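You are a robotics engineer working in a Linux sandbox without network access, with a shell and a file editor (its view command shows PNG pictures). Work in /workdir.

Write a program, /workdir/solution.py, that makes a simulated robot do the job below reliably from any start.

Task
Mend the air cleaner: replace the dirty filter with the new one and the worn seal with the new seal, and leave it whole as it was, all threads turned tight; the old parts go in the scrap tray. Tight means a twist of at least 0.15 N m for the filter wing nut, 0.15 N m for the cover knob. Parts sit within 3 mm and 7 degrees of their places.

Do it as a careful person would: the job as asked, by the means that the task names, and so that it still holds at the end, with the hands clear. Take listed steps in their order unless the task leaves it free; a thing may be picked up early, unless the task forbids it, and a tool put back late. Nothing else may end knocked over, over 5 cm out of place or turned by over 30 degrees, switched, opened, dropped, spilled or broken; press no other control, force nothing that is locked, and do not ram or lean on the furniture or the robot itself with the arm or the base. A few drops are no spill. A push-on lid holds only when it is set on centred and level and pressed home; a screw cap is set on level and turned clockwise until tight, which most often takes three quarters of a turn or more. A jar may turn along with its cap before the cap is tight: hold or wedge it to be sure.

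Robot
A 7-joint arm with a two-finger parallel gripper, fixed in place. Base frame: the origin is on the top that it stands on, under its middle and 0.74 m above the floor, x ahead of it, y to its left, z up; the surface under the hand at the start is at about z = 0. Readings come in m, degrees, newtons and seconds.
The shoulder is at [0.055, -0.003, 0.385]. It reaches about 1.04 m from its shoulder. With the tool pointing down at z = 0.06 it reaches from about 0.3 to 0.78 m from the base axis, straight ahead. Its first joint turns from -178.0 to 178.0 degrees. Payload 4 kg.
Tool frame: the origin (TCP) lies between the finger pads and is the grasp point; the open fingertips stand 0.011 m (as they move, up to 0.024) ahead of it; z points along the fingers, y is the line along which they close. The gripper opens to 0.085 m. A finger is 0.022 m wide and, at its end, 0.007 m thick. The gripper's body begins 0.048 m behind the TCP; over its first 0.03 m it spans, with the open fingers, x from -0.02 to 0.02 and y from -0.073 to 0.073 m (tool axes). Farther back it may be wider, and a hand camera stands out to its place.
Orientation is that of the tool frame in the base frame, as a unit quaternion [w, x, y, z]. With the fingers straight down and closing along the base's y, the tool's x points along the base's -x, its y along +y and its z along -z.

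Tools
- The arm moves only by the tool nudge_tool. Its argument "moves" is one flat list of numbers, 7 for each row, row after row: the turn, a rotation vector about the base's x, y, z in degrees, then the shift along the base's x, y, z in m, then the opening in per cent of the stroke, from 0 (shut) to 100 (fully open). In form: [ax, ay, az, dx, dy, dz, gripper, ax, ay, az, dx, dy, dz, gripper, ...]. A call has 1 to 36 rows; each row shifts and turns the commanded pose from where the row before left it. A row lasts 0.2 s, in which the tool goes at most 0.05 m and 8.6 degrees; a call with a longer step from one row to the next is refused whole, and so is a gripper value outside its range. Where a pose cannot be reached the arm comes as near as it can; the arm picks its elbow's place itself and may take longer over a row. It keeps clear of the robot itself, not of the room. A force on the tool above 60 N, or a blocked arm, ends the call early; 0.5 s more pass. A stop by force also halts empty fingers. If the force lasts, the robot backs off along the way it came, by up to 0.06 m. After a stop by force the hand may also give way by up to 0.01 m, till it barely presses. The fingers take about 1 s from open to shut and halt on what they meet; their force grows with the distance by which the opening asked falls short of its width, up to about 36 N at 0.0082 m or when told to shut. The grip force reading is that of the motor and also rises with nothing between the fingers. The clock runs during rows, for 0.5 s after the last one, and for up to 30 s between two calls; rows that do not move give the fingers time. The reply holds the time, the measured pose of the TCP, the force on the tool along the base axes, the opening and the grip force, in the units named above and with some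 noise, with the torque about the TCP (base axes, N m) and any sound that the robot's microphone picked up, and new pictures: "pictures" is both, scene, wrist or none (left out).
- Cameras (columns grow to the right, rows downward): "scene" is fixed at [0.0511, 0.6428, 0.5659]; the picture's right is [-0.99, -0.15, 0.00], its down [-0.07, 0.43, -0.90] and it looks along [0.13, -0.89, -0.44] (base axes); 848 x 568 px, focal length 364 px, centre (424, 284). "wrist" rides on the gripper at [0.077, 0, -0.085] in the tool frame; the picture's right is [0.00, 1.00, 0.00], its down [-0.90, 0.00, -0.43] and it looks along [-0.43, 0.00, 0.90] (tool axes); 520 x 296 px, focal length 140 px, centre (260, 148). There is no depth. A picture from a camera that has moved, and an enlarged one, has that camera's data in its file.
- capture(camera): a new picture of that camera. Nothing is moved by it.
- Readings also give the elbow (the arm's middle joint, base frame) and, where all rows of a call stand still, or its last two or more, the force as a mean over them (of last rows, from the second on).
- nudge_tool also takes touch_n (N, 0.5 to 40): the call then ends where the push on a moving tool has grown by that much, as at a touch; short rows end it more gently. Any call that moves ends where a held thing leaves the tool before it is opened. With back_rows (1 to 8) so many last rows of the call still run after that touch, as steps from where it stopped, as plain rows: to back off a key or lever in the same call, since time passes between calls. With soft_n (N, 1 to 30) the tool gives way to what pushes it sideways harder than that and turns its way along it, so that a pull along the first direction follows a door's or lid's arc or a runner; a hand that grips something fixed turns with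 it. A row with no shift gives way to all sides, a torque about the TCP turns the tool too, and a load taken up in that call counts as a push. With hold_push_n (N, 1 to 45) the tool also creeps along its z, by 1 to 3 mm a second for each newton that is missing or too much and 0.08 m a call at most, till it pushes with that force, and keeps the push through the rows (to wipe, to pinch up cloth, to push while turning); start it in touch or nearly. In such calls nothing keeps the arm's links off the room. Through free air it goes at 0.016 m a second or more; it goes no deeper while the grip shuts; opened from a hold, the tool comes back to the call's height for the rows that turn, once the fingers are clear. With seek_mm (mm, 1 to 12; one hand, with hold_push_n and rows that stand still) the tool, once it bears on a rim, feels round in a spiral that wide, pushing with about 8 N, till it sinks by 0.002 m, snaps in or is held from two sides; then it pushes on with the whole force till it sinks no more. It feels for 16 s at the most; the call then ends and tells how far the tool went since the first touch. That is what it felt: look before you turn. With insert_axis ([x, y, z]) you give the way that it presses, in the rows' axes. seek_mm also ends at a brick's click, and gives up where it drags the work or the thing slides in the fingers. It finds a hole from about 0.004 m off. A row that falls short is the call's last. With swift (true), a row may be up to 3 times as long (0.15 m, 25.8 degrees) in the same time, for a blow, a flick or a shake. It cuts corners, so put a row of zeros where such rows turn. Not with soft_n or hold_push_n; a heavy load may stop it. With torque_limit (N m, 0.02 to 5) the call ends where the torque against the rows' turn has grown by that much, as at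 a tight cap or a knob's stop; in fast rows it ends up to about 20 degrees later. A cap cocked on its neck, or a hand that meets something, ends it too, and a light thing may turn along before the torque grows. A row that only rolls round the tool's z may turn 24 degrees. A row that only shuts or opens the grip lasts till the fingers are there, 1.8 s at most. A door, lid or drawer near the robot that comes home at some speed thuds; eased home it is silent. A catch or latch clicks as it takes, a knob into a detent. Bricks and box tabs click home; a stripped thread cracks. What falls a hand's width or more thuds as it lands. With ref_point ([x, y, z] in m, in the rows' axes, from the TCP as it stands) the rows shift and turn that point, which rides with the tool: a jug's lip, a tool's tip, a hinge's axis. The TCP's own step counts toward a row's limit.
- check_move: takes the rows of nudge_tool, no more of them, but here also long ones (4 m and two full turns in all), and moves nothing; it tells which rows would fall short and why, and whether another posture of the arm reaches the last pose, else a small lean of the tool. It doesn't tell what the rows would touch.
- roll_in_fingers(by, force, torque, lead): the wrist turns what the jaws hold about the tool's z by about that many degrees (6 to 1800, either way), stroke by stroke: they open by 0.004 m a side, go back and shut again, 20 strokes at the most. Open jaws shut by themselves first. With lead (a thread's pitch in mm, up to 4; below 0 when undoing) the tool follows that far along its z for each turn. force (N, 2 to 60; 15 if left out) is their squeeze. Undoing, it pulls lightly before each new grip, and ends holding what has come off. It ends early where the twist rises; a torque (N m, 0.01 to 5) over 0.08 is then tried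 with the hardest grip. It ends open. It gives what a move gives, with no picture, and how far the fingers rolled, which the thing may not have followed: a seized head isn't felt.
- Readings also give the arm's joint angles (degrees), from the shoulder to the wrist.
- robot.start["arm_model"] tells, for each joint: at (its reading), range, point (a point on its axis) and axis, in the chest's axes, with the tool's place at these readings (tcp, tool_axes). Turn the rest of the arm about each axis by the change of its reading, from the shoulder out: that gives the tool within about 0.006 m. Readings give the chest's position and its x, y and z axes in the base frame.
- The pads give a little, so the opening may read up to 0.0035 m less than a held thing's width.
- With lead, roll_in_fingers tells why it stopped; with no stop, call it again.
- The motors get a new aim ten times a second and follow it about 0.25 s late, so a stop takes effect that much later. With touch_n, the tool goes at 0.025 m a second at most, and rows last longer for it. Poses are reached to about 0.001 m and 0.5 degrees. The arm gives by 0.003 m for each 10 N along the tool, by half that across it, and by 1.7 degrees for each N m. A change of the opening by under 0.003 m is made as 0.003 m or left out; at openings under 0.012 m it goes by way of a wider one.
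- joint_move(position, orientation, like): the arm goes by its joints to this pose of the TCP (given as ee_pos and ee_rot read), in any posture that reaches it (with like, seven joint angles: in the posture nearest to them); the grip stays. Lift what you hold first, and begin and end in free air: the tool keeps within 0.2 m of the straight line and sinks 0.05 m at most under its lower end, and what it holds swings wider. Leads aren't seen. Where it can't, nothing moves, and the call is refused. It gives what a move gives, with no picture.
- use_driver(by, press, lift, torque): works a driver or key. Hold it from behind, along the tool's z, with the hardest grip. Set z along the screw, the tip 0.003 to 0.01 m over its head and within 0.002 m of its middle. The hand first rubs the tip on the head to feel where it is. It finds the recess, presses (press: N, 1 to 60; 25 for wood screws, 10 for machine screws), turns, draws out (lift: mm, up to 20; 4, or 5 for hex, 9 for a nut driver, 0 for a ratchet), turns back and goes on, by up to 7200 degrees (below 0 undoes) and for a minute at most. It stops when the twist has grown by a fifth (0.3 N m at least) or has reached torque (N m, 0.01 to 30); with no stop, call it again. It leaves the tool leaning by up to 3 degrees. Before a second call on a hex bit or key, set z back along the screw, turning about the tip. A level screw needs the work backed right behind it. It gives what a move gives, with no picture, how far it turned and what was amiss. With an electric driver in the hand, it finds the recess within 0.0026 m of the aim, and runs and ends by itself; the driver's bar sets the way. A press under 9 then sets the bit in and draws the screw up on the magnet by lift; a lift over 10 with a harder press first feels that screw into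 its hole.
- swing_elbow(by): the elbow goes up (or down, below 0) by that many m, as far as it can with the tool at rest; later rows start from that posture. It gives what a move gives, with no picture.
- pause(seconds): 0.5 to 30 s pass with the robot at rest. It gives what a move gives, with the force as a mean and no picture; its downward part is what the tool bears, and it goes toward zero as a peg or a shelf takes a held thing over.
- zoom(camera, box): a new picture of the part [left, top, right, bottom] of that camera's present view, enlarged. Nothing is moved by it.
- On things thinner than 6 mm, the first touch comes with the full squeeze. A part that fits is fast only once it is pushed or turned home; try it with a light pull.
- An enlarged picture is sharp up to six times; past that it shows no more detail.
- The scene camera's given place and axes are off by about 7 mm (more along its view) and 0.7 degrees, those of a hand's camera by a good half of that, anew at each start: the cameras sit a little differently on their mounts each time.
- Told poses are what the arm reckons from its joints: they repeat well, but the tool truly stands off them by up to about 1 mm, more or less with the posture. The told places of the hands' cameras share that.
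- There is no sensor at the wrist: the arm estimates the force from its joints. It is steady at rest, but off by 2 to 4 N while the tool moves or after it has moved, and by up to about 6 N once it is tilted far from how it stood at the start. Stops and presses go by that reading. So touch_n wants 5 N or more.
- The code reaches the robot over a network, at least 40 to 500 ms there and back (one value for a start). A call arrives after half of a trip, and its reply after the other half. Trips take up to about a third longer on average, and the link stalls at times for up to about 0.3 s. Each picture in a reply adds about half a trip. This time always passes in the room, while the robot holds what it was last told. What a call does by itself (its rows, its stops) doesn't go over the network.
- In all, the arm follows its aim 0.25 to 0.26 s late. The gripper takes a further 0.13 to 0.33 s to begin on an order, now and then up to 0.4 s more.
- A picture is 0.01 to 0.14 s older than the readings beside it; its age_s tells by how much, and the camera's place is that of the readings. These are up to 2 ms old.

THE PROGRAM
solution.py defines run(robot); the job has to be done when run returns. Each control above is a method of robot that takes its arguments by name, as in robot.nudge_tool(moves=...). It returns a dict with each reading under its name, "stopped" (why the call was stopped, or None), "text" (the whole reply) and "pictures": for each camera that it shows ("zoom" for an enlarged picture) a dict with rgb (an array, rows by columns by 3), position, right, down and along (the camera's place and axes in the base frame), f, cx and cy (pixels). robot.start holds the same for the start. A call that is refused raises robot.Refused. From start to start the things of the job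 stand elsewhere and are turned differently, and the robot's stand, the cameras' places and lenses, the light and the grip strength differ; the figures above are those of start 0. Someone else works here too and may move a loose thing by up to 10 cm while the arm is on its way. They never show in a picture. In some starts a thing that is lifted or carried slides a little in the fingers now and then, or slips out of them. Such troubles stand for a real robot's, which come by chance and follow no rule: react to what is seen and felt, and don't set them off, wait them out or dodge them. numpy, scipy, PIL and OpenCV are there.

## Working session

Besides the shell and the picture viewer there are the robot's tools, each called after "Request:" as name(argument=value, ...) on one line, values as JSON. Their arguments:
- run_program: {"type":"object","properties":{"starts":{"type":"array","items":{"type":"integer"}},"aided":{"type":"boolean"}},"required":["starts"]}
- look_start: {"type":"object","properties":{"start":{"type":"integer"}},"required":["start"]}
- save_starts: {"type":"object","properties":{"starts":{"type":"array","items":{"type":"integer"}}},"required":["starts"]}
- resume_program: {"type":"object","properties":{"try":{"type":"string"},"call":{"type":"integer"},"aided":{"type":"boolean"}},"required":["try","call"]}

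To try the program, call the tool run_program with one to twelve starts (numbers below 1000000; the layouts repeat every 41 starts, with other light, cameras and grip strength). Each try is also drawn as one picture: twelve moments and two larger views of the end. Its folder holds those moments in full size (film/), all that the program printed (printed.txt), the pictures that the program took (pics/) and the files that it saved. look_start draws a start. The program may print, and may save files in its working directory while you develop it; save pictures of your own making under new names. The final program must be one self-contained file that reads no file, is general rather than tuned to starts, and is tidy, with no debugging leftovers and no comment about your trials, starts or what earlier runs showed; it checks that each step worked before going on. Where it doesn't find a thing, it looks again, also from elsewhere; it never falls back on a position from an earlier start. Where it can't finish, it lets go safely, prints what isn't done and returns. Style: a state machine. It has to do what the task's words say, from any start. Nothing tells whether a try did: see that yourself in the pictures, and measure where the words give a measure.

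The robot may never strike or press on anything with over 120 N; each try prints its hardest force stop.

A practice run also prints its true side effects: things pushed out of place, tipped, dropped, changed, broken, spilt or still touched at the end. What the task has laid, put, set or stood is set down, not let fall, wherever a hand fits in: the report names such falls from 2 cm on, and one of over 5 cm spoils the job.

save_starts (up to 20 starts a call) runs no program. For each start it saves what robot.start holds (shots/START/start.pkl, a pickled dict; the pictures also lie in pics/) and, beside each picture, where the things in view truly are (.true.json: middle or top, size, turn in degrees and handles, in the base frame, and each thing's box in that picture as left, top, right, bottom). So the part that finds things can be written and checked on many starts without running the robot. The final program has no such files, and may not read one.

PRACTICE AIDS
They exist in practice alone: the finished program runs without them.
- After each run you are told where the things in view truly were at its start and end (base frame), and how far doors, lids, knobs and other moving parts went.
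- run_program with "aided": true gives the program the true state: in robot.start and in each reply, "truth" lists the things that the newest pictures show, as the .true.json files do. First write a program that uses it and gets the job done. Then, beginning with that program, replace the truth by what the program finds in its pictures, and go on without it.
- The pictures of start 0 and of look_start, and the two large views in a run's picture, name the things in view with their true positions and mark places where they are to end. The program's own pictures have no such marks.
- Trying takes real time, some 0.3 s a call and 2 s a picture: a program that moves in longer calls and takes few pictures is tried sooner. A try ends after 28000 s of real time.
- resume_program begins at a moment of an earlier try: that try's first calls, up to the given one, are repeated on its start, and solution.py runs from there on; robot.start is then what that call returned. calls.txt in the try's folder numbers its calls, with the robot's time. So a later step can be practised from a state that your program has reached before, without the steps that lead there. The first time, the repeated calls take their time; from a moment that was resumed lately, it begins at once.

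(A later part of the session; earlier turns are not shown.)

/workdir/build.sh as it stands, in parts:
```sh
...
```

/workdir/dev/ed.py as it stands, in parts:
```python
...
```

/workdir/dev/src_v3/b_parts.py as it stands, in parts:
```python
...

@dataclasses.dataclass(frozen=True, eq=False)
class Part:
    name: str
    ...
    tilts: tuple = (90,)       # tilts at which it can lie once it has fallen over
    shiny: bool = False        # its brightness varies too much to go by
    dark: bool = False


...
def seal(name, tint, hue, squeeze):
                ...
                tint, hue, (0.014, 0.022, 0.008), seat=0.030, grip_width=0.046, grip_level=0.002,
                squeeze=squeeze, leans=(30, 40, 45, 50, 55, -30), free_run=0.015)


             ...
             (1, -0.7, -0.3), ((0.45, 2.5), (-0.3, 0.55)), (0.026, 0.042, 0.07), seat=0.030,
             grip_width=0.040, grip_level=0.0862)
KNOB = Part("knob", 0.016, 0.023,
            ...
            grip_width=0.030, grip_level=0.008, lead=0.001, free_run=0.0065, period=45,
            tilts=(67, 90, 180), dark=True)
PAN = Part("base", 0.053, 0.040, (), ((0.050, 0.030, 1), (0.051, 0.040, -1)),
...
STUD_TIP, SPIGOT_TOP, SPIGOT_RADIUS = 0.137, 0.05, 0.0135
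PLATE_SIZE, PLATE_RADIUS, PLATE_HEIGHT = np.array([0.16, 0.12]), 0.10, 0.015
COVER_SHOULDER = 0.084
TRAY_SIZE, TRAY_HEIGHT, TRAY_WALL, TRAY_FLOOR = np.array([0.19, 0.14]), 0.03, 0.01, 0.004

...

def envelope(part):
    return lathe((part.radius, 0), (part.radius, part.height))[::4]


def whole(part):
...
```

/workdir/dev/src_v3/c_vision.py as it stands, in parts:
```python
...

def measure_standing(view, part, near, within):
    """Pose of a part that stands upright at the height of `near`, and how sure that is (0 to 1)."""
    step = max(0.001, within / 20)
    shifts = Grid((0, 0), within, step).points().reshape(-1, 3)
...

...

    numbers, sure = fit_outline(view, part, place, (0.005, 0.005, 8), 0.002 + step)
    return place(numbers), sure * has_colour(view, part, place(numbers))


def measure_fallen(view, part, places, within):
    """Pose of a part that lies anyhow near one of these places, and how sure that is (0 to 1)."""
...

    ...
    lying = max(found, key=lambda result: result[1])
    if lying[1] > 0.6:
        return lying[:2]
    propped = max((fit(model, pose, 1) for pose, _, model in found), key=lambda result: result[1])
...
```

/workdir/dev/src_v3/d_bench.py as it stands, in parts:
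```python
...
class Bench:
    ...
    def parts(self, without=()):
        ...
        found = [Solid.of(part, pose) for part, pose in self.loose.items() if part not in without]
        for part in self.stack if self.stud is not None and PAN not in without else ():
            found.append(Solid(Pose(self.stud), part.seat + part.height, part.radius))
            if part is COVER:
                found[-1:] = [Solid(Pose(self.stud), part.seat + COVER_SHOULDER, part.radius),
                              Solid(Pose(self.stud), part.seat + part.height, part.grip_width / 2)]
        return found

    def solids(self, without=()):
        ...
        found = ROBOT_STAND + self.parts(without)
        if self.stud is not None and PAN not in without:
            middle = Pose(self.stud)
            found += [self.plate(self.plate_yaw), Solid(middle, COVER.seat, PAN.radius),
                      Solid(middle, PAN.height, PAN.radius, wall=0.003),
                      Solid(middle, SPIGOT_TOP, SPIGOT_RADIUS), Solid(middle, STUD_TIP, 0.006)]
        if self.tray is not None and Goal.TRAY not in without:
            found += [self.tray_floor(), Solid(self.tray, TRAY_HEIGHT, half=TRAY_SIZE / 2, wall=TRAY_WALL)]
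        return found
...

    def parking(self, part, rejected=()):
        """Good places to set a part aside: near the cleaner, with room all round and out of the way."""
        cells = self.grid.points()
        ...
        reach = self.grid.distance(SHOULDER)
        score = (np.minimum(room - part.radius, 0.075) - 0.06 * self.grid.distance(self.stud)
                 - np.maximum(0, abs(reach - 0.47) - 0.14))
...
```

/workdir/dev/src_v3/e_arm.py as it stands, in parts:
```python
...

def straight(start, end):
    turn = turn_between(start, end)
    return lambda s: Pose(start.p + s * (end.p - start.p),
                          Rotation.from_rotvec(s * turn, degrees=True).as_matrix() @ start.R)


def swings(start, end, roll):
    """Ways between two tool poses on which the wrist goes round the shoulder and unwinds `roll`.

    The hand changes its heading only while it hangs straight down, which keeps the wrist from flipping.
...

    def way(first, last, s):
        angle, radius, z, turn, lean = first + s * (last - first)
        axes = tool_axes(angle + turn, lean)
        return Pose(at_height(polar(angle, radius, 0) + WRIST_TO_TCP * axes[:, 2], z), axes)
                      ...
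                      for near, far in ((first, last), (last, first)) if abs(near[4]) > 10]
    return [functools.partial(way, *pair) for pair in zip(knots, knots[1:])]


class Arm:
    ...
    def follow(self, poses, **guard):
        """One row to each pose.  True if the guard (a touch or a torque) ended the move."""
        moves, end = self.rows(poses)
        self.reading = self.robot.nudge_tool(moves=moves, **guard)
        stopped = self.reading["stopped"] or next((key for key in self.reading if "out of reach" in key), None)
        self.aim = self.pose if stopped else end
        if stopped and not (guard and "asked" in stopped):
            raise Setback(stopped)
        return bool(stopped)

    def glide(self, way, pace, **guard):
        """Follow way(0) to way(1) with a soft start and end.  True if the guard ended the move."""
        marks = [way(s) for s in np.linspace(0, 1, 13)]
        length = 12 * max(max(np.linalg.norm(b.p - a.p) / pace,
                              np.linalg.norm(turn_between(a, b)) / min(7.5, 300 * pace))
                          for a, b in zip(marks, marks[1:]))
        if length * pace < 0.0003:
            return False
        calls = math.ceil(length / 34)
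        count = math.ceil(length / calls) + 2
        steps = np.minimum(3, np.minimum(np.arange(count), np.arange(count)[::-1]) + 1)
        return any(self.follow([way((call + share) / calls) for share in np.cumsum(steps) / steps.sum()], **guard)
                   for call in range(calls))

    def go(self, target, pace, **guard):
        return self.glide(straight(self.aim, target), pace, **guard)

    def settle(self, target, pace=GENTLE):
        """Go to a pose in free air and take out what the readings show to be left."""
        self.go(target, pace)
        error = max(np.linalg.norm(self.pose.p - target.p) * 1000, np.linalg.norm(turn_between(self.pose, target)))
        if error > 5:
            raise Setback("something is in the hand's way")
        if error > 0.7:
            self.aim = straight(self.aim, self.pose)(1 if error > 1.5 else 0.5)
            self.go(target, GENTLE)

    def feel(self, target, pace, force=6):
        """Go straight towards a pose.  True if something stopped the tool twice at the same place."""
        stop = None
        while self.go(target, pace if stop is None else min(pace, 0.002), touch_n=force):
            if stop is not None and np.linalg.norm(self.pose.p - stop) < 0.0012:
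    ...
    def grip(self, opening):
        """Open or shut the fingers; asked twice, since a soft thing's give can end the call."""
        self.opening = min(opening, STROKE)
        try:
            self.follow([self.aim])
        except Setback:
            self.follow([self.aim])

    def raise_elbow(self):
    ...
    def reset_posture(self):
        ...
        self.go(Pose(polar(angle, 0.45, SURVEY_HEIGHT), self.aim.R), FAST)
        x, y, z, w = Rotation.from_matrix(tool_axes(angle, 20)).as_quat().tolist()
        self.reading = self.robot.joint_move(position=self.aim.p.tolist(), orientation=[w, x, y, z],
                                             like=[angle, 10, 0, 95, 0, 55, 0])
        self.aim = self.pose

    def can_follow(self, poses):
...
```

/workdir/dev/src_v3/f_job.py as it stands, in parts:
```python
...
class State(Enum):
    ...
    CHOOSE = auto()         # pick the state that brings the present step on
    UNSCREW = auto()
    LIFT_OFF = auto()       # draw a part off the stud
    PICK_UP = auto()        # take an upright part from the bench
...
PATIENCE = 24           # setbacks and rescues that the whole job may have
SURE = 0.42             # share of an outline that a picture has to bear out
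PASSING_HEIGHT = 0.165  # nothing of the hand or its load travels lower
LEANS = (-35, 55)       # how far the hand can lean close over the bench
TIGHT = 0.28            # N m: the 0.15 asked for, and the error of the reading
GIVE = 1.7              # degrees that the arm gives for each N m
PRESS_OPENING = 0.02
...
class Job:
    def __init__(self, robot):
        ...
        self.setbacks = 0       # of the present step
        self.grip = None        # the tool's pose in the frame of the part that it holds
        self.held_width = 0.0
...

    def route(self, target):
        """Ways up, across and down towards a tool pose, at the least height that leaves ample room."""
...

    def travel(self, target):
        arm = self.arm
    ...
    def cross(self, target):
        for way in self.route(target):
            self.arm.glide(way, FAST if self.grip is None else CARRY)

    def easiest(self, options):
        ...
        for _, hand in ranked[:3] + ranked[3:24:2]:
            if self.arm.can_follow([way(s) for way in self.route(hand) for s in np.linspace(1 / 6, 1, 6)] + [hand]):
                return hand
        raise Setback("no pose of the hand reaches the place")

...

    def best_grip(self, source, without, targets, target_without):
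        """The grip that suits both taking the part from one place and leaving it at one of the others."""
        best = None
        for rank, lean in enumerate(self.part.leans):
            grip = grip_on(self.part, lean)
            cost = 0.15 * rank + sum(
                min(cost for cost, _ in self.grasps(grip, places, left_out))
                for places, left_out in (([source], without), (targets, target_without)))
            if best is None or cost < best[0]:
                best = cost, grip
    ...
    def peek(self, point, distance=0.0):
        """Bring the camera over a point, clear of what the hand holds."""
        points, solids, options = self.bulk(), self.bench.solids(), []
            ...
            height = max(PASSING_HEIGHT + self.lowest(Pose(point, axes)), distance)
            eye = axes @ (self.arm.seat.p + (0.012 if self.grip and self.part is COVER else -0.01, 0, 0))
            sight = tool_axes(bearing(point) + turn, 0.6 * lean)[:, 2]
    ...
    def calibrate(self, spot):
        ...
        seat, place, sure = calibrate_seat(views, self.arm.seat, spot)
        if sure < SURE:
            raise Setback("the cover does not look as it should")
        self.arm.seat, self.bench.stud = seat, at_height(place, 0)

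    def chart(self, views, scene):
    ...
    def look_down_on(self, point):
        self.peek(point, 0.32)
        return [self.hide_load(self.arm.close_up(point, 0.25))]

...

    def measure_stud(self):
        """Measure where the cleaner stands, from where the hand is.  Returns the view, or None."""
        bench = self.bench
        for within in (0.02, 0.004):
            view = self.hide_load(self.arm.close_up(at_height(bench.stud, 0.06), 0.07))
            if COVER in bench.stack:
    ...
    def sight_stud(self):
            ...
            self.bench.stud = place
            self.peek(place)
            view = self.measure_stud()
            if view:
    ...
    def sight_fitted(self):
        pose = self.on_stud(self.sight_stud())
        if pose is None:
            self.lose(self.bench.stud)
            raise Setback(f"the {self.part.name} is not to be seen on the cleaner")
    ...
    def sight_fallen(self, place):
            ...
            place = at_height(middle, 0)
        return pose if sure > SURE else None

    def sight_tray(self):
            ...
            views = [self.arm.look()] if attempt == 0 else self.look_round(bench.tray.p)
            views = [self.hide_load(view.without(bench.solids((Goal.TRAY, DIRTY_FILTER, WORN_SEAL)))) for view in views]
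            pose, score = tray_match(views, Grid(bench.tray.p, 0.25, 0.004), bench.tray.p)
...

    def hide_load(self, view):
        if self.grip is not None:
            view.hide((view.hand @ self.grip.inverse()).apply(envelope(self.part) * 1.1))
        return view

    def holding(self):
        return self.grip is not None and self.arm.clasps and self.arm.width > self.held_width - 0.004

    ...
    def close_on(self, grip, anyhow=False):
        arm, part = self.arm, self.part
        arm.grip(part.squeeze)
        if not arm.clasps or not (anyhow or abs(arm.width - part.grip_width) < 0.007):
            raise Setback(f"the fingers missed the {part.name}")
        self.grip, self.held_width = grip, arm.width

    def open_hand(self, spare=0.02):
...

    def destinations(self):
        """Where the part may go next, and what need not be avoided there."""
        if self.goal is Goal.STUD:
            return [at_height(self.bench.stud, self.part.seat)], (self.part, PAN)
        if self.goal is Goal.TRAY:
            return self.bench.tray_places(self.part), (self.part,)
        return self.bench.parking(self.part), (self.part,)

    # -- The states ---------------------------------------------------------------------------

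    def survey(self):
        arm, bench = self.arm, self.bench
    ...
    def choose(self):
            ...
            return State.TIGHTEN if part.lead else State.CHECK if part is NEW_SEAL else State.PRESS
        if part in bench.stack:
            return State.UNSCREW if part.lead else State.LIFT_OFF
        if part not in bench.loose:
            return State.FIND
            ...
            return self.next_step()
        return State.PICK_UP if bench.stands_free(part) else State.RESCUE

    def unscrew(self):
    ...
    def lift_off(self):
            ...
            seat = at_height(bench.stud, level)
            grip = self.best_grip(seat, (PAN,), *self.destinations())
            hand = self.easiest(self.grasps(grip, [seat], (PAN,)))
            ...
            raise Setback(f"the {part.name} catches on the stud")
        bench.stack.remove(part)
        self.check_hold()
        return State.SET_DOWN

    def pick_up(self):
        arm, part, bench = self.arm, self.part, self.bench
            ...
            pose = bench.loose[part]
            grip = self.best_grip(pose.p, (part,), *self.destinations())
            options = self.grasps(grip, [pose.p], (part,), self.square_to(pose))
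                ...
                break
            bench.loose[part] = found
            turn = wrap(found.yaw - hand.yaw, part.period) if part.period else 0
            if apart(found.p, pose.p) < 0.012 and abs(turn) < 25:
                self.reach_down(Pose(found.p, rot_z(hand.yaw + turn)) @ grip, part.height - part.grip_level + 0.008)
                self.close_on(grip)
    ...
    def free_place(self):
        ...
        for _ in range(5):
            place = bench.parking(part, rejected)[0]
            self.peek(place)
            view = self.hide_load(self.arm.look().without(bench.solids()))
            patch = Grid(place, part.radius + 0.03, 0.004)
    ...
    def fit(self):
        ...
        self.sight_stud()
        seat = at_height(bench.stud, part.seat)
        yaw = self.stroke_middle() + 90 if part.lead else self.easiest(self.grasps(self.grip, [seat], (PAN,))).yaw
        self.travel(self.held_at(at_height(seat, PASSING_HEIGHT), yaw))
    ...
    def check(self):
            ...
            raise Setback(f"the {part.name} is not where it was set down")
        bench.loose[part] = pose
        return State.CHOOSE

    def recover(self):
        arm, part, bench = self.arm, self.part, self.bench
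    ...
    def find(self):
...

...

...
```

```bash
cd /workdir && cat > dev/p1.py <<'E'
from ed import *
# ---- arm
sub(R, '''def straight(start, end):
    turn = turn_between(start, end)
    return lambda s: Pose(start.p + s * (end.p - start.p),
                          Rotation.from_rotvec(s * turn, degrees=True).as_matrix() @ start.R)


def swings(start, end, roll):
    """Ways between two tool poses on which the wrist goes round the shoulder and unwinds `roll`.
''', '''def between(start, end, share):
    turn = Rotation.from_rotvec(share * turn_between(start, end), degrees=True).as_matrix()
    return Pose(start.p + share * (end.p - start.p), turn @ start.R)


def swing(start, end, roll):
    """Poses from one tool pose to another, by which the wrist goes round the shoulder and unwinds `roll`.
''')
sub(R, '''    def way(first, last, s):
        angle, radius, z, turn, lean = first + s * (last - first)
        axes''', '''    def pose_at(angle, radius, z, turn, lean):
        axes''')
sub(R, '''    return [functools.partial(way, *pair) for pair in zip(knots, knots[1:])]
''', '''    poses = [start]
    for a, b in zip(knots, knots[1:]):
        count = 1 + int(max(abs(b - a) / (2.5, 0.025, 0.05, 10, 5)))
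        poses += [pose_at(*values) for values in np.linspace(a, b, count + 1)[1:]]
    return poses
''')
sub(R, '''        """One row to each pose.  True if the guard (a touch or a torque) ended the move."""
        moves, end = self.rows(poses)
        self.reading = self.robot.nudge_tool(moves=moves, **guard)
        stopped = self.reading["stopped"] or next((key for key in self.reading if "out of reach" in key), None)
        self.aim = self.pose if stopped else end
        if stopped and not (guard and "asked" in stopped):
            raise Setback(stopped)
        return bool(stopped)

    def glide(self, way, pace, **guard):
        """Follow way(0) to way(1) with a soft start and end.  True if the guard ended the move."""
        marks = [way(s) for s in np.linspace(0, 1, 13)]
        length = 12 * max(max(np.linalg.norm(b.p - a.p) / pace,
                              np.linalg.norm(turn_between(a, b)) / min(7.5, 300 * pace))
                          for a, b in zip(marks, marks[1:]))
        if length * pace < 0.0003:
            return False
        calls = math.ceil(length / 34)
        count = math.ceil(length / calls) + 2
        steps = np.minimum(3, np.minimum(np.arange(count), np.arange(count)[::-1]) + 1)
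        return any(self.follow([way((call + share) / calls) for share in np.cumsum(steps) / steps.sum()], **guard)
                   for call in range(calls))

    def go(self, target, pace, **guard):
        return self.glide(straight(self.aim, target), pace, **guard)
''', '''        """One row to each pose.  True if the guard (a touch or a torque) ended the move.

        The robot takes a soft thing's give for a loss, so the move goes on if the fingers still hold it.
        """
        for _ in range(5):
            moves, end = self.rows(poses)
            self.reading = self.robot.nudge_tool(moves=moves, **guard)
            stopped = self.reading["stopped"] or next((key for key in self.reading if "out of reach" in key), None)
            self.aim = self.pose if stopped else end
            if not stopped or (guard and "asked" in stopped):
                return bool(stopped)
            if "left the tool" not in stopped:
                break
            self.rest()
            if not self.clasps:
                break
            poses = poses[np.argmin([np.linalg.norm(pose.p - self.aim.p) for pose in poses]):]
        raise Setback(stopped)

    def glide(self, knots, pace, **guard):
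        """Go through these poses with a soft start and end.  True if the guard ended the move."""
        knots = [self.aim, *knots]
        marks = np.cumsum([0] + [max(np.linalg.norm(b.p - a.p) / pace,
                                     np.linalg.norm(turn_between(a, b)) / min(7.5, 300 * pace))
                                 for a, b in zip(knots, knots[1:])])
        if marks[-1] * pace < 0.0003:
            return False
        calls = math.ceil(marks[-1] / 34)
        count = math.ceil(marks[-1] / calls) + 2
        steps = np.minimum(3, np.minimum(np.arange(count), np.arange(count)[::-1]) + 1)
        for call in range(calls):
            places = np.interp((call + np.cumsum(steps) / steps.sum()) / calls, marks / marks[-1], range(len(knots)))
            if self.follow([between(knots[int(place)], knots[math.ceil(place)], place % 1) for place in places], **guard):
                return True
        return False

    def go(self, target, pace, **guard):
        return self.glide([target], pace, **guard)

    def rest(self):
        """Give the fingers time to come to rest."""
        self.reading = self.robot.pause(seconds=1)
''')
sub(R, "self.aim = straight(self.aim, self.pose)(1 if error > 1.5 else 0.5)", "self.aim = between(self.aim, self.pose, 1 if error > 1.5 else 0.5)")
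sub(R, '''        """Open or shut the fingers; asked twice, since a soft thing's give can end the call."""
        self.opening = min(opening, STROKE)
        try:
            self.follow([self.aim])
        except Setback:
            self.follow([self.aim])
''', '''        """Open or shut the fingers; asked again if the call ends early."""
        self.opening = min(opening, STROKE)
        try:
            self.follow([self.aim])
        except Setback:
            self.follow([self.aim])
''')
sub(R, '''        x, y, z, w = Rotation.from_matrix(tool_axes(angle, 20)).as_quat().tolist()
        self.reading = self.robot.joint_move(position=self.aim.p.tolist(), orientation=[w, x, y, z],
                                             like=[angle, 10, 0, 95, 0, 55, 0])
        self.aim = self.pose
''', '''        self.raise_elbow()
        x, y, z, w = Rotation.from_matrix(tool_axes(angle, 20)).as_quat().tolist()
        with contextlib.suppress(self.robot.Refused):
            self.reading = self.robot.joint_move(position=self.aim.p.tolist(), orientation=[w, x, y, z],
                                                 like=[angle, 10, 0, 95, 0, 55, 0])
            self.aim = self.pose
''')
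# ---- job
sub(J, '''    UNSCREW = auto()
''', '''    LOOK_AHEAD = auto()     # see where the part is to go, while the hand is empty
    UNSCREW = auto()
''')
sub(J, '''PASSING_HEIGHT = 0.165  # nothing of the hand or its load travels lower
''', '''PASSING_HEIGHT = 0.165  # clear over the cleaner; the empty hand travels no lower
CARRY_HEIGHT = 0.05     # clear over the tray; a load travels this low wherever there is room
''')
sub(J, '''        self.grip = None        # the tool's pose''', '''        self.places = []        # where its part may go
        self.grip = None        # the tool's pose''')
s = open(J).read()
a, b = s.index("    def route(self, target):"), s.index("    def travel(self, target):")
s = s[:a] + '''    def floor_under(self, hand):
        """This tool pose at the least height at which the hand travels."""
        least = self.lowest(hand) + (PASSING_HEIGHT if self.grip is None else CARRY_HEIGHT)
        return Pose(at_height(hand.p, max(hand.p[2], least)), hand.R)

    def route(self, target):
        """Poses from over the present one to over the target, at heights that leave ample room."""
        start, points, solids = self.arm.aim, self.bulk(), self.bench.solids()
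        knots, heights = swing(start, target, self.arm.roll), []
        for knot in knots:
            low = self.floor_under(knot if self.grip is None else Pose(at_height(knot.p, 0), knot.R))
            options = []
            for lift in np.arange(0, 0.42 - min(low.p[2], 0.3), 0.02):
                cost = self.bench.awkwardness(low.moved(UP * lift), points, solids)
                options.append((cost + 4 * lift, low.p[2] + lift))
                if cost < 0.1:
                    break
            heights.append(min(options)[1])
        heights = ndimage.maximum_filter1d(heights, 3)
        heights[[0, -1]] = np.maximum(heights[[0, -1]], (start.p[2], target.p[2]))
        along = np.cumsum([0] + [apart(a.p, b.p) + 0.001 * abs(wrap(a.yaw - b.yaw)) for a, b in zip(knots, knots[1:])])
        heights = (heights - abs(along - along[:, None])).max(1)
        return [Pose(at_height(knot.p, z), knot.R) for knot, z in zip(knots, heights)]

''' + s[b:]
open(J, "w").write(s)
sub(J, '''        for way in self.route(target):
            self.arm.glide(way, FAST if self.grip is None else CARRY)
''', '''        first, *across = self.route(target)
        for knots in ([first], across, [self.floor_under(target)]):
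            self.arm.glide(knots, FAST if self.grip is None else CARRY)
''')
sub(J, '''            if self.arm.can_follow([way(s) for way in self.route(hand) for s in np.linspace(1 / 6, 1, 6)] + [hand]):
                return hand
''', '''            knots = self.route(hand)
            if self.arm.can_follow(knots[:-1:len(knots) // 20 + 1] + [knots[-1], hand]):
                return hand
''')
sub(J, '''        """Bring the camera over a point, clear of what the hand holds."""''', '''        """Bring the camera over a point."""''')
sub(J, '''(self.arm.seat.p + (0.012 if self.grip and self.part is COVER else -0.01, 0, 0))''', '''(self.arm.seat.p - (0.01, 0, 0))''')
sub(J, "return [self.hide_load(self.arm.close_up(point, 0.25))]", "return [self.arm.close_up(point, 0.25)]")
sub(J, "view = self.hide_load(self.arm.close_up(at_height(bench.stud, 0.06), 0.07))", "view = self.arm.close_up(at_height(bench.stud, 0.06), 0.07)")
sub(J, "views = [self.hide_load(view.without(bench.solids((Goal.TRAY, DIRTY_FILTER, WORN_SEAL)))) for view in views]", "views = [view.without(bench.solids((Goal.TRAY, DIRTY_FILTER, WORN_SEAL))) for view in views]")
sub(J, "view = self.hide_load(self.arm.look().without(bench.solids()))", "view = self.arm.look().without(bench.solids())")
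sub(J, '''    def hide_load(self, view):
        if self.grip is not None:
            view.hide((view.hand @ self.grip.inverse()).apply(envelope(self.part) * 1.1))
        return view

''', '')
sub(J, '''    def destinations(self):
        """Where the part may go next, and what need not be avoided there."""
        if self.goal is Goal.STUD:
            return [at_height(self.bench.stud, self.part.seat)], (self.part, PAN)
        if self.goal is Goal.TRAY:
            return self.bench.tray_places(self.part), (self.part,)
        return self.bench.parking(self.part), (self.part,)

''', '')
sub(J, '''    def best_grip(self, source, without, targets, target_without):
        """The grip that suits both taking the part from one place and leaving it at one of the others."""
        best = None
''', '''    def best_grip(self, source, without):
        """The grip that suits both taking the part from this place and leaving it where it is to go."""
        ends = ([source], without), (self.places, (self.part, PAN) if self.goal is Goal.STUD else (self.part,))
        best = None
''')
sub(J, '''            cost = 0.15 * rank + sum(
                min(cost for cost, _ in self.grasps(grip, places, left_out))
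                for places, left_out in (([source], without), (targets, target_without)))
''', '''            cost = 0.15 * rank + sum(min(cost for cost, _ in self.grasps(grip, *end)) for end in ends)
''')
sub(J, "self.best_grip(seat, (PAN,), *self.destinations())", "self.best_grip(seat, (PAN,))")
sub(J, "self.best_grip(pose.p, (part,), *self.destinations())", "self.best_grip(pose.p, (part,))")
sub(J, '''        if part in bench.stack:
            return State.UNSCREW if part.lead else State.LIFT_OFF
        if part not in bench.loose:''', '''        if part in bench.stack:
            return State.LOOK_AHEAD
        if part not in bench.loose:''')
sub(J, '''        return State.PICK_UP if bench.stands_free(part) else State.RESCUE
''', '''        return State.LOOK_AHEAD if bench.stands_free(part) else State.RESCUE

    def look_ahead(self):
        part, bench = self.part, self.bench
        if self.goal is Goal.STUD:
            self.sight_stud()
            self.places = [at_height(bench.stud, part.seat)]
        elif self.goal is Goal.TRAY:
            self.sight_tray()
            self.places = bench.tray_places(part)
        else:
            self.places = [self.free_place()]
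        return State.PICK_UP if part in bench.loose else State.UNSCREW if part.lead else State.LIFT_OFF
''')
sub(J, '''        bench.stack.remove(part)
        self.check_hold()
        return State.SET_DOWN
''', '''        bench.stack.remove(part)
        if not self.holding():
            raise Setback(f"the {part.name} did not come with the fingers")
        return State.SET_DOWN
''')
sub(J, '''        if self.goal is Goal.TRAY:
            self.sight_tray()
        places = self.bench.tray_places(part) if self.goal is Goal.TRAY else [self.free_place()]
        hand = self.easiest(self.grasps(self.grip, places, (part,)))
        place = (hand @ self.grip.inverse()).p
        self.travel(hand.moved(UP * 0.04))
''', '''        hand = self.easiest(self.grasps(self.grip, self.places, (part,)))
        place = (hand @ self.grip.inverse()).p
        self.travel(hand.moved(UP * 0.04))
''')
sub(J, '''        self.sight_stud()
        seat = at_height(bench.stud, part.seat)
        yaw =''', '''        seat = at_height(bench.stud, part.seat)
        yaw =''')
sub(J, '''        bench.loose[part] = pose
        return State.CHOOSE

    def recover''', '''        bench.loose[part] = pose
        if self.goal is Goal.TRAY:
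            self.sight_tray()
        return State.CHOOSE

    def recover''')
sub(J, '''        place = self.free_place()
        hand = Pose(np.zeros(3), tool_axes(0, np.clip(righting_lean(self.grip), *LEANS)))
        middle = (hand @ self.grip.inverse()).apply(UP * part.height / 2)
        hand = self.easiest(self.grasps(hand.moved(at_height(-middle, self.lowest(hand))), [place], (part,)))
        self.travel(hand.moved(UP * 0.035))
        arm.feel(hand.moved(-UP * 0.012), 0.002)
        arm.grip(self.held_width + 0.02)
        self.lose(place)
''', '''        places = self.bench.parking(part, arm.pose.p)
        hand = Pose(np.zeros(3), tool_axes(0, np.clip(righting_lean(self.grip), *LEANS)))
        middle = (hand @ self.grip.inverse()).apply(UP * part.height / 2)
        hand = self.easiest(self.grasps(hand.moved(at_height(-middle, self.lowest(hand))), places, (part,)))
        self.travel(hand.moved(UP * 0.035))
        arm.feel(hand.moved(-UP * 0.012), 0.002)
        arm.grip(self.held_width + 0.02)
        self.lose((hand @ self.grip.inverse()).apply(UP * part.height / 2))
''')
sub(J, "place = bench.parking(part, rejected)[0]", "place = bench.parking(part, bench.stud, rejected)[0]")
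sub(B, '''    def parking(self, part, rejected=()):
        """Good places to set a part aside: near the cleaner, with room all round and out of the way."""''', '''    def parking(self, part, near, rejected=()):
        """Good places to set a part aside: near a point, with room all round and out of the way."""''')
sub(B, "0.06 * self.grid.distance(self.stud)", "0.06 * self.grid.distance(near)")
sub(P, '''def envelope(part):
    return lathe((part.radius, 0), (part.radius, part.height))[::4]
''', '''def envelope(part):
    """Points round a part and across its underside."""
    return lathe((part.radius, part.height), *((share * part.radius, 0) for share in (1, 0.6, 0.2)))[::4]
''')
sub(P, "np.array([0.16, 0.12]), 0.10, 0.015", "np.array([0.16, 0.12]), 0.10, 0.008")
E
cd dev && python p1.py && cd .. && ./build.sh dev && ls runs/045_start33/fallen* runs/045_start27/fallen* runs/045_start24/fallen* runs/045_start34/fallen* runs/045_start1/fallen* | xargs -n1 | sed 's/runs.045_//' | xargs; grep "M fallen" runs/045_start33/log.txt runs/045_start27/log.txt | cut -c1-170 | head -30
```

```text
2029 solution.py
start1/fallen_136.pkl start1/fallen_140.pkl start1/fallen_169.pkl start1/fallen_400.pkl start1/fallen_402.pkl start1/fallen_406.pkl start1/fallen_414.pkl start1/fallen_441.pkl start1/fallen_472.pkl start1/fallen_503.pkl start1/fallen_531.pkl start1/fallen_559.pkl start1/fallen_587.pkl start1/fallen_620.pkl start1/fallen_651.pkl start1/fallen_681.pkl start1/fallen_710.pkl start24/fallen_326.pkl start24/fallen_328.pkl start24/fallen_362.pkl start24/fallen_532.pkl start27/fallen_100.pkl start27/fallen_106.pkl start27/fallen_141.pkl start27/fallen_166.pkl start27/fallen_171.pkl start27/fallen_178.pkl start27/fallen_183.pkl start27/fallen_206.pkl start27/fallen_212.pkl start27/fallen_217.pkl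 start27/fallen_234.pkl start27/fallen_239.pkl start27/fallen_245.pkl start27/fallen_249.pkl start27/fallen_277.pkl start27/fallen_281.pkl start27/fallen_285.pkl start27/fallen_295.pkl start27/fallen_300.pkl start27/fallen_304.pkl start27/fallen_310.pkl start27/fallen_327.pkl start27/fallen_332.pkl start27/fallen_337.pkl start27/fallen_365.pkl start27/fallen_369.pkl start27/fallen_373.pkl start27/fallen_384.pkl start27/fallen_390.pkl start27/fallen_395.pkl start27/fallen_412.pkl start27/fallen_417.pkl start27/fallen_423.pkl start27/fallen_426.pkl start27/fallen_455.pkl start27/fallen_458.pkl start27/fallen_462.pkl start27/fallen_98.pkl start33/fallen_1030.pkl start33/fallen_1129.pkl start33/fallen_128.pkl start33/fallen_205.pkl start33/fallen_209.pkl start33/fallen_225.pkl start33/fallen_261.pkl start33/fallen_299.pkl start33/fallen_394.pkl start33/fallen_481.pkl start33/fallen_483.pkl start33/fallen_489.pkl start33/fallen_537.pkl start33/fallen_542.pkl start33/fallen_544.pkl start33/fallen_546.pkl start33/fallen_566.pkl start33/fallen_570.pkl start33/fallen_572.pkl start33/fallen_597.pkl start33/fallen_632.pkl start33/fallen_683.pkl start33/fallen_755.pkl start33/fallen_773.pkl start33/fallen_793.pkl start33/fallen_935.pkl start33/fallen_955.pkl start33/fallen_976.pkl start33/fallen_981.pkl start33/fallen_985.pkl start33/fallen_990.pkl start33/fallen_994.pkl start34/fallen_206.pkl start34/fallen_208.pkl start34/fallen_216.pkl start34/fallen_240.pkl start34/fallen_272.pkl start34/fallen_284.pkl start34/fallen_294.pkl start34/fallen_304.pkl start34/fallen_314.pkl start34/fallen_324.pkl start34/fallen_333.pkl start34/fallen_342.pkl start34/fallen_351.pkl
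runs/045_start33/log.txt: 260.0 #128  M fallen cover mid [210.3 -228.4 49.0] tilt 0 sure 0.99 levels [0.0] TRUE [-0.3 -0.6 0.0] tilt 0
runs/045_start33/log.txt: 436.8 #205  M fallen wing nut mid [535.8 -205.3 49.5] tilt 90 sure 0.12 levels [15.0 30.0 40.0] TRUE [-477.8 -53.7 -42.5] tilt 131
runs/045_start33/log.txt: 443.4 #209  M fallen wing nut mid [568.8 -235.9 23.5] tilt 0 sure 0.00 levels [15.0 30.0] TRUE [-510.8 -23.1 -16.5] tilt 131
runs/045_start33/log.txt: 470.7 #225  M fallen wing nut mid [57.3 -259.0 6.9] tilt 131 sure 0.49 levels [0.0] TRUE [0.7 0.0 0.1] tilt 131
runs/045_start33/log.txt: 564.6 #261  M fallen wing nut mid [356.4 -436.5 6.9] tilt 131 sure 0.55 levels [0.0] TRUE [-0.4 0.5 0.1] tilt 131
runs/045_start33/log.txt: 640.4 #299  M fallen wing nut mid [333.7 -408.6 8.5] tilt 0 sure 0.69 levels [0.0] TRUE [0.3 -0.4 0.5] tilt 0
runs/045_start33/log.txt: 809.5 #394  M fallen worn seal mid [370.4 121.5 5.0] tilt 0 sure 0.76 levels [0.0] TRUE [-0.4 -0.5 0.0] tilt 0
runs/045_start33/log.txt: 964.0 #481  M fallen new filter mid [527.2 -234.3 64.0] tilt 0 sure 0.00 levels [40.0 55.0] TRUE [-125.2 65.3 -40.0] tilt 180
runs/045_start33/log.txt: 964.0 #483  M fallen new filter mid [516.6 -242.1 54.0] tilt 0 sure 0.00 levels [30.0 40.0 50.0] TRUE [-114.6 73.1 -30.0] tilt 180
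runs/045_start33/log.txt: 973.5 #489  M fallen new filter mid [401.3 -167.9 24.0] tilt 0 sure 0.89 levels [0.0] TRUE [0.7 -1.1 0.0] tilt 180
runs/045_start33/log.txt:1066.7 #537  M fallen new filter mid [532.6 -236.0 71.3] tilt 15 sure 0.47 levels [40.0 55.0] TRUE [-2.6 1.0 1.7] tilt 180
runs/045_start33/log.txt:1070.3 #542  M fallen new filter mid [530.6 -238.7 78.0] tilt 11 sure 0.56 levels [40.0 55.0] TRUE [-0.6 3.7 -5.0] tilt 180
runs/045_start33/log.txt:1070.3 #544  M fallen new filter mid [529.8 -235.2 74.0] tilt 0 sure 0.89 levels [30.0 40.0 50.0] TRUE [0.2 0.2 -1.0] tilt 180
runs/045_start33/log.txt:1070.3 #546  M fallen new filter mid [530.2 -235.1 73.3] tilt 1 sure 0.91 levels [40.0 55.0] TRUE [-0.2 0.1 -0.3] tilt 180
runs/045_start33/log.txt:1125.6 #566  M fallen new filter mid [533.4 -237.7 78.0] tilt 12 sure 0.61 levels [40.0 55.0] TRUE [-3.4 2.7 -5.0] tilt 180
runs/045_start33/log.txt:1127.7 #570  M fallen new filter mid [531.4 -235.4 73.4] tilt 4 sure 0.84 levels [40.0 55.0] TRUE [-1.4 0.4 -0.4] tilt 180
runs/045_start33/log.txt:1127.7 #572  M fallen new filter mid [530.6 -235.3 73.4] tilt 1 sure 0.87 levels [40.0 55.0] TRUE [-0.6 0.3 -0.4] tilt 180
runs/045_start33/log.txt:1187.4 #597  M fallen new filter mid [530.8 -235.4 73.2] tilt 2 sure 0.90 levels [40.0 55.0] TRUE [-0.8 0.4 -0.2] tilt 180
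runs/045_start33/log.txt:1245.8 #632  M fallen new seal mid [531.1 -236.0 43.7] tilt 12 sure 0.87 levels [30.0 45.0] TRUE [-0.1 -0.0 0.3] tilt 0
runs/045_start33/log.txt:1318.4 #683  M fallen new seal mid [378.0 -520.0 5.0] tilt 0 sure 0.71 levels [0.0] TRUE [0.0 0.0 0.0] tilt 0
runs/045_start33/log.txt:1461.6 #755  M fallen new filter mid [528.8 -236.0 73.3] tilt 5 sure 0.89 levels [40.0 55.0] TRUE [2.2 -0.0 -0.3] tilt 180
runs/045_start33/log.txt:1511.8 #773  M fallen new filter mid [528.4 -234.9 73.2] tilt 7 sure 0.87 levels [40.0 55.0] TRUE [2.6 -1.1 -0.2] tilt 180
runs/045_start33/log.txt:1564.8 #793  M fallen new filter mid [531.2 -236.8 73.1] tilt 1 sure 0.88 levels [40.0 55.0] TRUE [-0.2 -0.2 -0.1] tilt 180
runs/045_start33/log.txt:1826.5 #935  M fallen new filter mid [530.0 -235.8 73.2] tilt 6 sure 0.88 levels [40.0 55.0] TRUE [2.0 -1.2 -0.2] tilt 180
runs/045_start33/log.txt:1879.2 #955  M fallen new filter mid [530.2 -236.1 73.7] tilt 7 sure 0.92 levels [40.0 55.0] TRUE [1.8 -0.9 -0.7] tilt 180
runs/045_start33/log.txt:1933.7 #976  M fallen new filter mid [530.2 -234.9 73.7] tilt 7 sure 0.88 levels [40.0 55.0] TRUE [2.8 -2.1 -0.7] tilt 179
runs/045_start33/log.txt:1937.6 #981  M fallen new filter mid [532.0 -235.5 73.0] tilt 1 sure 0.88 levels [40.0 55.0] TRUE [1.0 -1.5 -0.0] tilt 179
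runs/045_start33/log.txt:1941.0 #985  M fallen new filter mid [534.9 -235.8 70.8] tilt 16 sure 0.46 levels [40.0 55.0] TRUE [-1.9 -1.2 2.2] tilt 179
runs/045_start33/log.txt:1944.8 #990  M fallen new filter mid [532.2 -236.5 73.4] tilt 3 sure 0.89 levels [40.0 55.0] TRUE [0.8 -0.5 -0.4] tilt 179
runs/045_start33/log.txt:1948.4 #994  M fallen new filter mid [532.2 -236.2 73.1] tilt 2 sure 0.87 levels [40.0 55.0] TRUE [0.8 -0.8 -0.1] tilt 179
```

```bash
cd /workdir && grep "M fallen cover" runs/045_start27/log.txt | cut -c1-150 | head -5; ls runs/045_start27/m016[6]* runs/045_start27/m017[18]* runs/045_start33/m0489* runs/045_start33/m0544*; python tile.py view/a.jpg 2 520 runs/045_start33/m0489* runs/045_start33/m0544* runs/045_start27/m0166* runs/045_start27/m0171*
```

```text
 378.2 #166  M fallen cover mid [231.0 -383.2 49.7] tilt 90 sure 0.24 levels [0.0] TRUE [-7.0 7.2 2.3] tilt 149
 385.8 #171  M fallen cover mid [232.4 -381.4 49.7] tilt 90 sure 0.26 levels [0.0] TRUE [-8.4 5.4 2.3] tilt 149
 396.1 #178  M fallen cover mid [230.3 -385.9 67.8] tilt 30 sure 0.55 levels [0.0] TRUE [-6.3 9.9 -15.8] tilt 149
 402.3 #183  M fallen cover mid [233.1 -383.6 66.2] tilt 31 sure 0.47 levels [0.0] TRUE [-9.1 7.6 -14.2] tilt 149
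 442.7 #206  M fallen cover mid [232.3 -382.0 49.7] tilt 90 sure 0.30 levels [0.0] TRUE [-8.3 6.0 2.3] tilt 148
runs/045_start27/m0166_3.jpg
runs/045_start27/m0171_4.jpg
runs/045_start27/m0178_5.jpg
runs/045_start33/m0489_4.jpg
runs/045_start33/m0544_9.jpg
```

View /workdir/view/a.jpg

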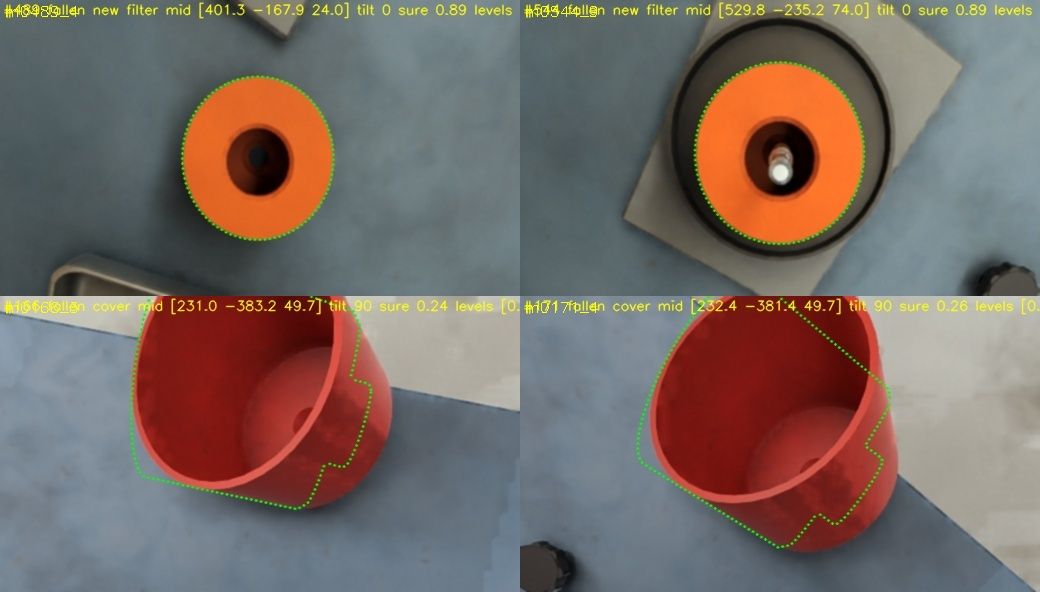

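```bash
cd /workdir && cat > dev/p2.py <<'E'
from ed import *
sub(P, '''    """Points round a part and across its underside."""
    return lathe((part.radius, part.height), *((share * part.radius, 0) for share in (1, 0.6, 0.2)))[::4]
''', '''    """Points round a part and across its two ends."""
    return lathe(*itertools.product(part.radius * np.array([1, 0.6, 0.2]), (0, part.height)))[::4]
''')
sub(P, '''    shiny: bool = False ''', '''    evidence: float = SURE     # share of its outline that has to be seen before it counts as found
    shiny: bool = False ''')
sub(P, '''@dataclasses.dataclass(frozen=True, eq=False)
class Part:''', '''SURE = 0.42    # share of an outline that a picture has to bear out


@dataclasses.dataclass(frozen=True, eq=False)
class Part:''')
sub(J, '''SURE = 0.42             # share of an outline that a picture has to bear out
''', '')
sub(P, "leans=(30, 40, 45, 50, 55, -30), free_run=0.015)", "leans=(30, 40, 45, 50, 55, -30), free_run=0.015, evidence=0.52)")
sub(P, "tilts=(67, 90, 180), dark=True)", "tilts=(67, 90, 180), evidence=0.48, dark=True)")
sub(P, "grip_width=0.040, grip_level=0.0862)", "grip_width=0.040, grip_level=0.0862, tilts=(87, 149, 180))")
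sub(V, '''def measure_standing(view, part, near, within):
    """Pose of a part that stands upright at the height of `near`, and how sure that is (0 to 1)."""
''', '''def shows_mouth(view, pose):
    """True if a filter at this pose shows the wide dark bore of its underside."""
    inner, outer = (np.median(sample(view.light, view.project(pose.apply(circle(radius, NEW_FILTER.height)))[None]))
                    for radius in (0.009, 0.02))
    return inner < outer - 0.4


def measure_standing(view, part, near, within):
    """Pose of a part that stands at the height of `near`, and how sure that is (0 to 1)."""
''')
sub(V, '''    return place(numbers), sure * has_colour(view, part, place(numbers))


def measure_fallen''', '''    pose = place(numbers)
    sure *= has_colour(view, part, pose)
    if part is NEW_FILTER and shows_mouth(view, pose):
        pose = resting(part, pose.p, 0, 180)
    return pose, sure


def measure_fallen''')
sub(V, "    if lying[1] > 0.6:\n", "    if lying[1] > 0.75:\n")
sub(B, '''        for part in self.stack if self.stud is not None and PAN not in without else ():
            found.append(Solid(Pose(self.stud), part.seat + part.height, part.radius))
            if part is COVER:
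                found[-1:] = [Solid(Pose(self.stud), part.seat + COVER_SHOULDER, part.radius),
                              Solid(Pose(self.stud), part.seat + part.height, part.grip_width / 2)]
        return found
''', '''        if self.stud is not None and PAN not in without:
            for part in (part for part in self.stack if part not in without):
                tiers = (((COVER_SHOULDER, part.radius), (part.height, part.grip_width / 2)) if part is COVER
                         else ((part.height, part.radius),))
                found += [Solid(Pose(self.stud), part.seat + height, radius) for height, radius in tiers]
        return found
''')
sub(J, '''    def measure_stud(self):
        """Measure where the cleaner stands, from where the hand is.  Returns the view, or None."""
''', '''    def measure_stud(self, expected):
        """Measure where the cleaner stands, from where the hand is.  Returns the view, or None.

        Where it is expected, a rough likeness will do, as something may lie on it or sit askew.
        """
''')
sub(J, '''            if sure < SURE:
                return None
            shift, bench.stud = apart(pose.p, bench.stud), at_height(pose.p, 0)
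''', '''            shift = apart(pose.p, bench.stud)
            if sure < SURE:
                return view if expected and sure > SURE / 2 and shift < 0.008 else None
            bench.stud = at_height(pose.p, 0)
''')
sub(J, "view = self.measure_stud()", "view = self.measure_stud(place is last)")
sub(J, '''            self.peek(place)
            levels =''', '''            self.peek(place, 0.15 + part.height)
            levels =''')
sub(J, "        return pose if sure > SURE else None\n", "        return pose if sure > part.evidence else None\n")
sub(J, "self.held_width - 0.004", "self.held_width - 0.005")
sub(J, '''        arm.grip(part.squeeze)
        if not arm.clasps or not (anyhow or abs(arm.width - part.grip_width) < 0.007):
''', '''        arm.grip(part.squeeze)
        if part is NEW_SEAL:
            arm.rest()
        if not arm.clasps or not (anyhow or abs(arm.width - part.grip_width) < 0.009):
''')
sub(J, "        if not arm.clasps or not (anyhow", "        if not arm.clasps or not (anyhow")
sub(J, '''            bench.loose[part] = found
            turn =''', '''            bench.loose[part] = found
            if not bench.stands_free(part):
                return State.RESCUE
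            turn =''')
sub(J, '''        places = self.search(part, near)
''', '''        places = itertools.chain(self.search(part, near), [at_height(pose.p, 0) for pose in bench.loose.values()])
''')
s = open(J).read()
a, b = s.index("    def rescue(self):"), s.index("    def lay_aside(self):")
s = s[:a] + '''    def rescue(self):
        arm, part, bench = self.arm, self.part, self.bench
        self.setbacks, self.patience = self.setbacks + 1, self.patience - 1
        pose = bench.loose[part]
        options = self.rescue_grasps((part,)) or self.rescue_grasps((part,), anyhow=True)
        if not options:
            return self.clear_way()
        hand = self.easiest(options)
        self.travel(hand.moved(UP * (part.height + 0.02)))
        self.reach_down(hand, part.height + 0.01, 0.008)
        self.close_on(pose.inverse() @ arm.pose, anyhow=True)
        if arm.feel(arm.aim.moved(UP * 0.03), SLOW, 10):
            self.open_hand()
            raise Setback(f"the {part.name} is stuck")
        del bench.loose[part]
        return State.LAY_ASIDE

''' + s[b:]
a = s.index("    # -- The states ---")
s = s[:a] + '''    def rescue_grasps(self, without, anyhow=False):
        """Open the hand for the part as it lies; returns the (cost, tool pose) options that have room.

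        They are square to the part and let the wrist turn it upright, or a quarter turn towards that;
        `anyhow` adds all that can just get hold of it.
        """
        part, pose = self.part, self.bench.loose[self.part]
        on_side, axis = 25 < pose.tilt < 155, pose.R[:, 2]
        floor = max(0.0, pose.apply(np.vstack(whole(part).pieces))[:, 2].min())
        middle, width, offsets = pose.apply(waist(part)), part.grip_width, [(0, 0, 0)]
        yaws = (math.degrees(math.atan2(axis[1], axis[0])) + np.array([0, 180]) if on_side else
                self.square_to(pose) if part is NUT else None)
        mouth_up = pose.tilt > 120 and part in (COVER, NEW_FILTER)
        if mouth_up:
            middle = pose.apply(UP * 0.007)
        if mouth_up and part is COVER:
            width, offsets = COVER_WALL, [(0, side * (part.radius - COVER_WALL / 2), 0) for side in (1, -1)]
        elif anyhow:
            yaws, offsets = None, [(ahead, 0, 0) for ahead in (0, -0.006)]
        if part is NUT and (on_side or anyhow):
            width = 2 * part.radius
        self.arm.grip(width + (0.012 if anyhow else 0.022))
        reach = round(middle[2] - floor, 3)
        low = max(0.0015, reach - 0.014) if pose.tilt > 25 else part.grip_level
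        options = []
        for lean, offset in itertools.product((LEANS[0], -20, 0, 15, 30, 45, LEANS[1]), offsets):
            grip = pinch(width, low, reach + 0.008, lean).moved(offset)
            for cost, hand in self.grasps(grip, [at_height(middle, floor)], without, yaws):
                wanted = righting_lean(pose.inverse() @ hand)
                left = abs(wanted - np.clip(wanted, *LEANS)) - (100 if pose.tilt > 120 and part is not NUT else
                                                                max(10, pose.tilt - 80))
                options.append((cost + min(6, (max(0, left) / 12) ** 2) + (lean / 60) ** 2 + abs(offset[0]) * 200, hand))
        return [option for option in options if option[0] < Bench.BLOCKED]

    def clear_way(self):
        """Put in steps that move aside the part which keeps the hand from the one wanted, and bring it back."""
        part, bench = self.part, self.bench
        for other in [*bench.loose, *bench.stack[-1:]]:
            if other is not part and self.rescue_grasps((part, other), anyhow=True):
                home = (Goal.STUD if other in bench.stack and self.goal is Goal.STUD else
                        Goal.TRAY if other in (DIRTY_FILTER, WORN_SEAL) and bench.lies_in_tray(other) else None)
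                self.steps[:0] = [(other, Goal.ASIDE)] + ([(part, Goal.ASIDE), (other, home)] if home else [])
                return State.RESCUE if other in bench.loose else State.CHOOSE
        raise Setback(f"there is no room to take the {part.name}")

''' + s[a:]
open(J, "w").write(s)
sub(J, '''        self.lose((hand @ self.grip.inverse()).apply(UP * part.height / 2))
        self.rise()
''', '''        self.lose((hand @ self.grip.inverse()).apply(UP * part.height / 2))
        arm.go(arm.aim.moved(-0.04 * arm.aim.R[:, 2]), GENTLE)
        self.rise()
''')
sub(P, "COVER_SHOULDER = 0.084\n", "COVER_SHOULDER, COVER_WALL = 0.084, 0.003\n")
E
cd dev && python p2.py && cd .. && ./build.sh dev && cat > /tmp/t1.py <<'E'
import sys; sys.path.insert(0,"/workdir/dev")
from off import *
import glob,time
for f in ["045_start33/fallen_489","045_start33/fallen_544","045_start33/fallen_546","045_start27/fallen_166","045_start27/fallen_171","045_start27/fallen_178","045_start27/fallen_183","045_start27/fallen_206","045_start34/fallen_208","045_start34/fallen_216"]:
    d=pickle.load(open(f"/workdir/runs/{f}.pkl","rb")); v=view_of(d); part=PARTS[d["part"]]
    pl=[np.array([p[0],p[1],{0.015:0.008}.get(round(p[2],3),p[2])]) for p in d["places"]]
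    S.measure_standing=S._ms; t=time.time(); pose,sure=S._mf(v,part,pl,0.025)
    print(f,part,"%.2f tilt %.0f"%(sure,pose.tilt),S._mm(np.array(d["truth"]["centre"])-pose.apply(S.UP*part.height/2)),d["truth"].get("tilt"),"%.1fs"%(time.time()-t))
# mouth test margins on all standing new filter views
out=[]
for f in glob.glob("/workdir/runs/04[25]*/stand_*.pkl"):
    d=pickle.load(open(f,"rb"))
    if d["part"]!="new filter" or not d["truth"]: continue
    v=view_of(d); c=np.array(d["truth"]["centre"]); pose=S.Pose(c-S.UP*.024)
    if S.apart(c,d["near"])>.02 or abs(pose.p[2]-d["near"][2])>.012: continue
    i,o=(np.median(S.sample(v.light,v.project(pose.apply(S.circle(r,.048)))[None])) for r in (.009,.02))
    out.append((d["truth"].get("tilt",0)>90,round(float(i-o),2)))
print(sorted(x for u,x in out if not u)); print(sorted(x for u,x in out if u))
E
python /tmp/t1.py
```

```text
2072 solution.py
045_start33/fallen_489 new filter 0.91 tilt 180 [0.7 -1.1 -0.0] 180 0.5s
045_start33/fallen_544 new filter 0.85 tilt 180 [0.2 0.2 -1.0] 180 1.4s
045_start33/fallen_546 new filter 0.19 tilt 180 [2.4 -0.8 9.0] 180 1.0s
045_start27/fallen_166 cover 0.84 tilt 149 [-0.7 0.4 -2.4] 149 2.1s
045_start27/fallen_171 cover 0.81 tilt 148 [-1.5 0.4 -2.3] 149 2.1s
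045_start27/fallen_178 cover 0.36 tilt 149 [-2.5 17.9 0.2] 149 2.2s
045_start27/fallen_183 cover 0.94 tilt 148 [-0.6 0.3 -1.5] 149 2.2s
045_start27/fallen_206 cover 0.82 tilt 147 [-1.4 0.5 -1.9] 148 2.3s
045_start34/fallen_208 wing nut 0.00 tilt 0 [45.2 -24.3 -81.5] 131 0.9s
045_start34/fallen_216 wing nut 0.67 tilt 131 [0.2 -0.4 8.1] 131 2.4s
[-0.07, -0.07, -0.05, -0.05, -0.05, -0.05, -0.05, -0.04, -0.04, -0.04, -0.04, -0.04, -0.04, -0.04, -0.03, -0.03, -0.02, -0.02, -0.02, -0.02, -0.02, -0.01, -0.01, -0.01, -0.0, 0.0, 0.0, 0.01, 0.01, 0.01, 0.01, 0.02, 0.02, 0.02, 0.02, 0.02, 0.03, 0.03]
[-2.24, -2.24, -2.19, -2.15, -2.14, -2.14, -2.03, -2.03, -2.01, -2.01, -2.0, -2.0, -1.93, -1.93, -1.91, -1.91, -1.9, -1.86, -1.86, -1.85, -1.81, -1.81, -1.79, -1.79, -1.74, -1.74, -1.45, -1.45, -1.42, -1.42, -1.4, -1.4, -1.36, -1.36, -1.35, -1.35, -1.34, -1.33, -1.33, -1.32, -1.3, -1.3, -1.19, -1.18]
```

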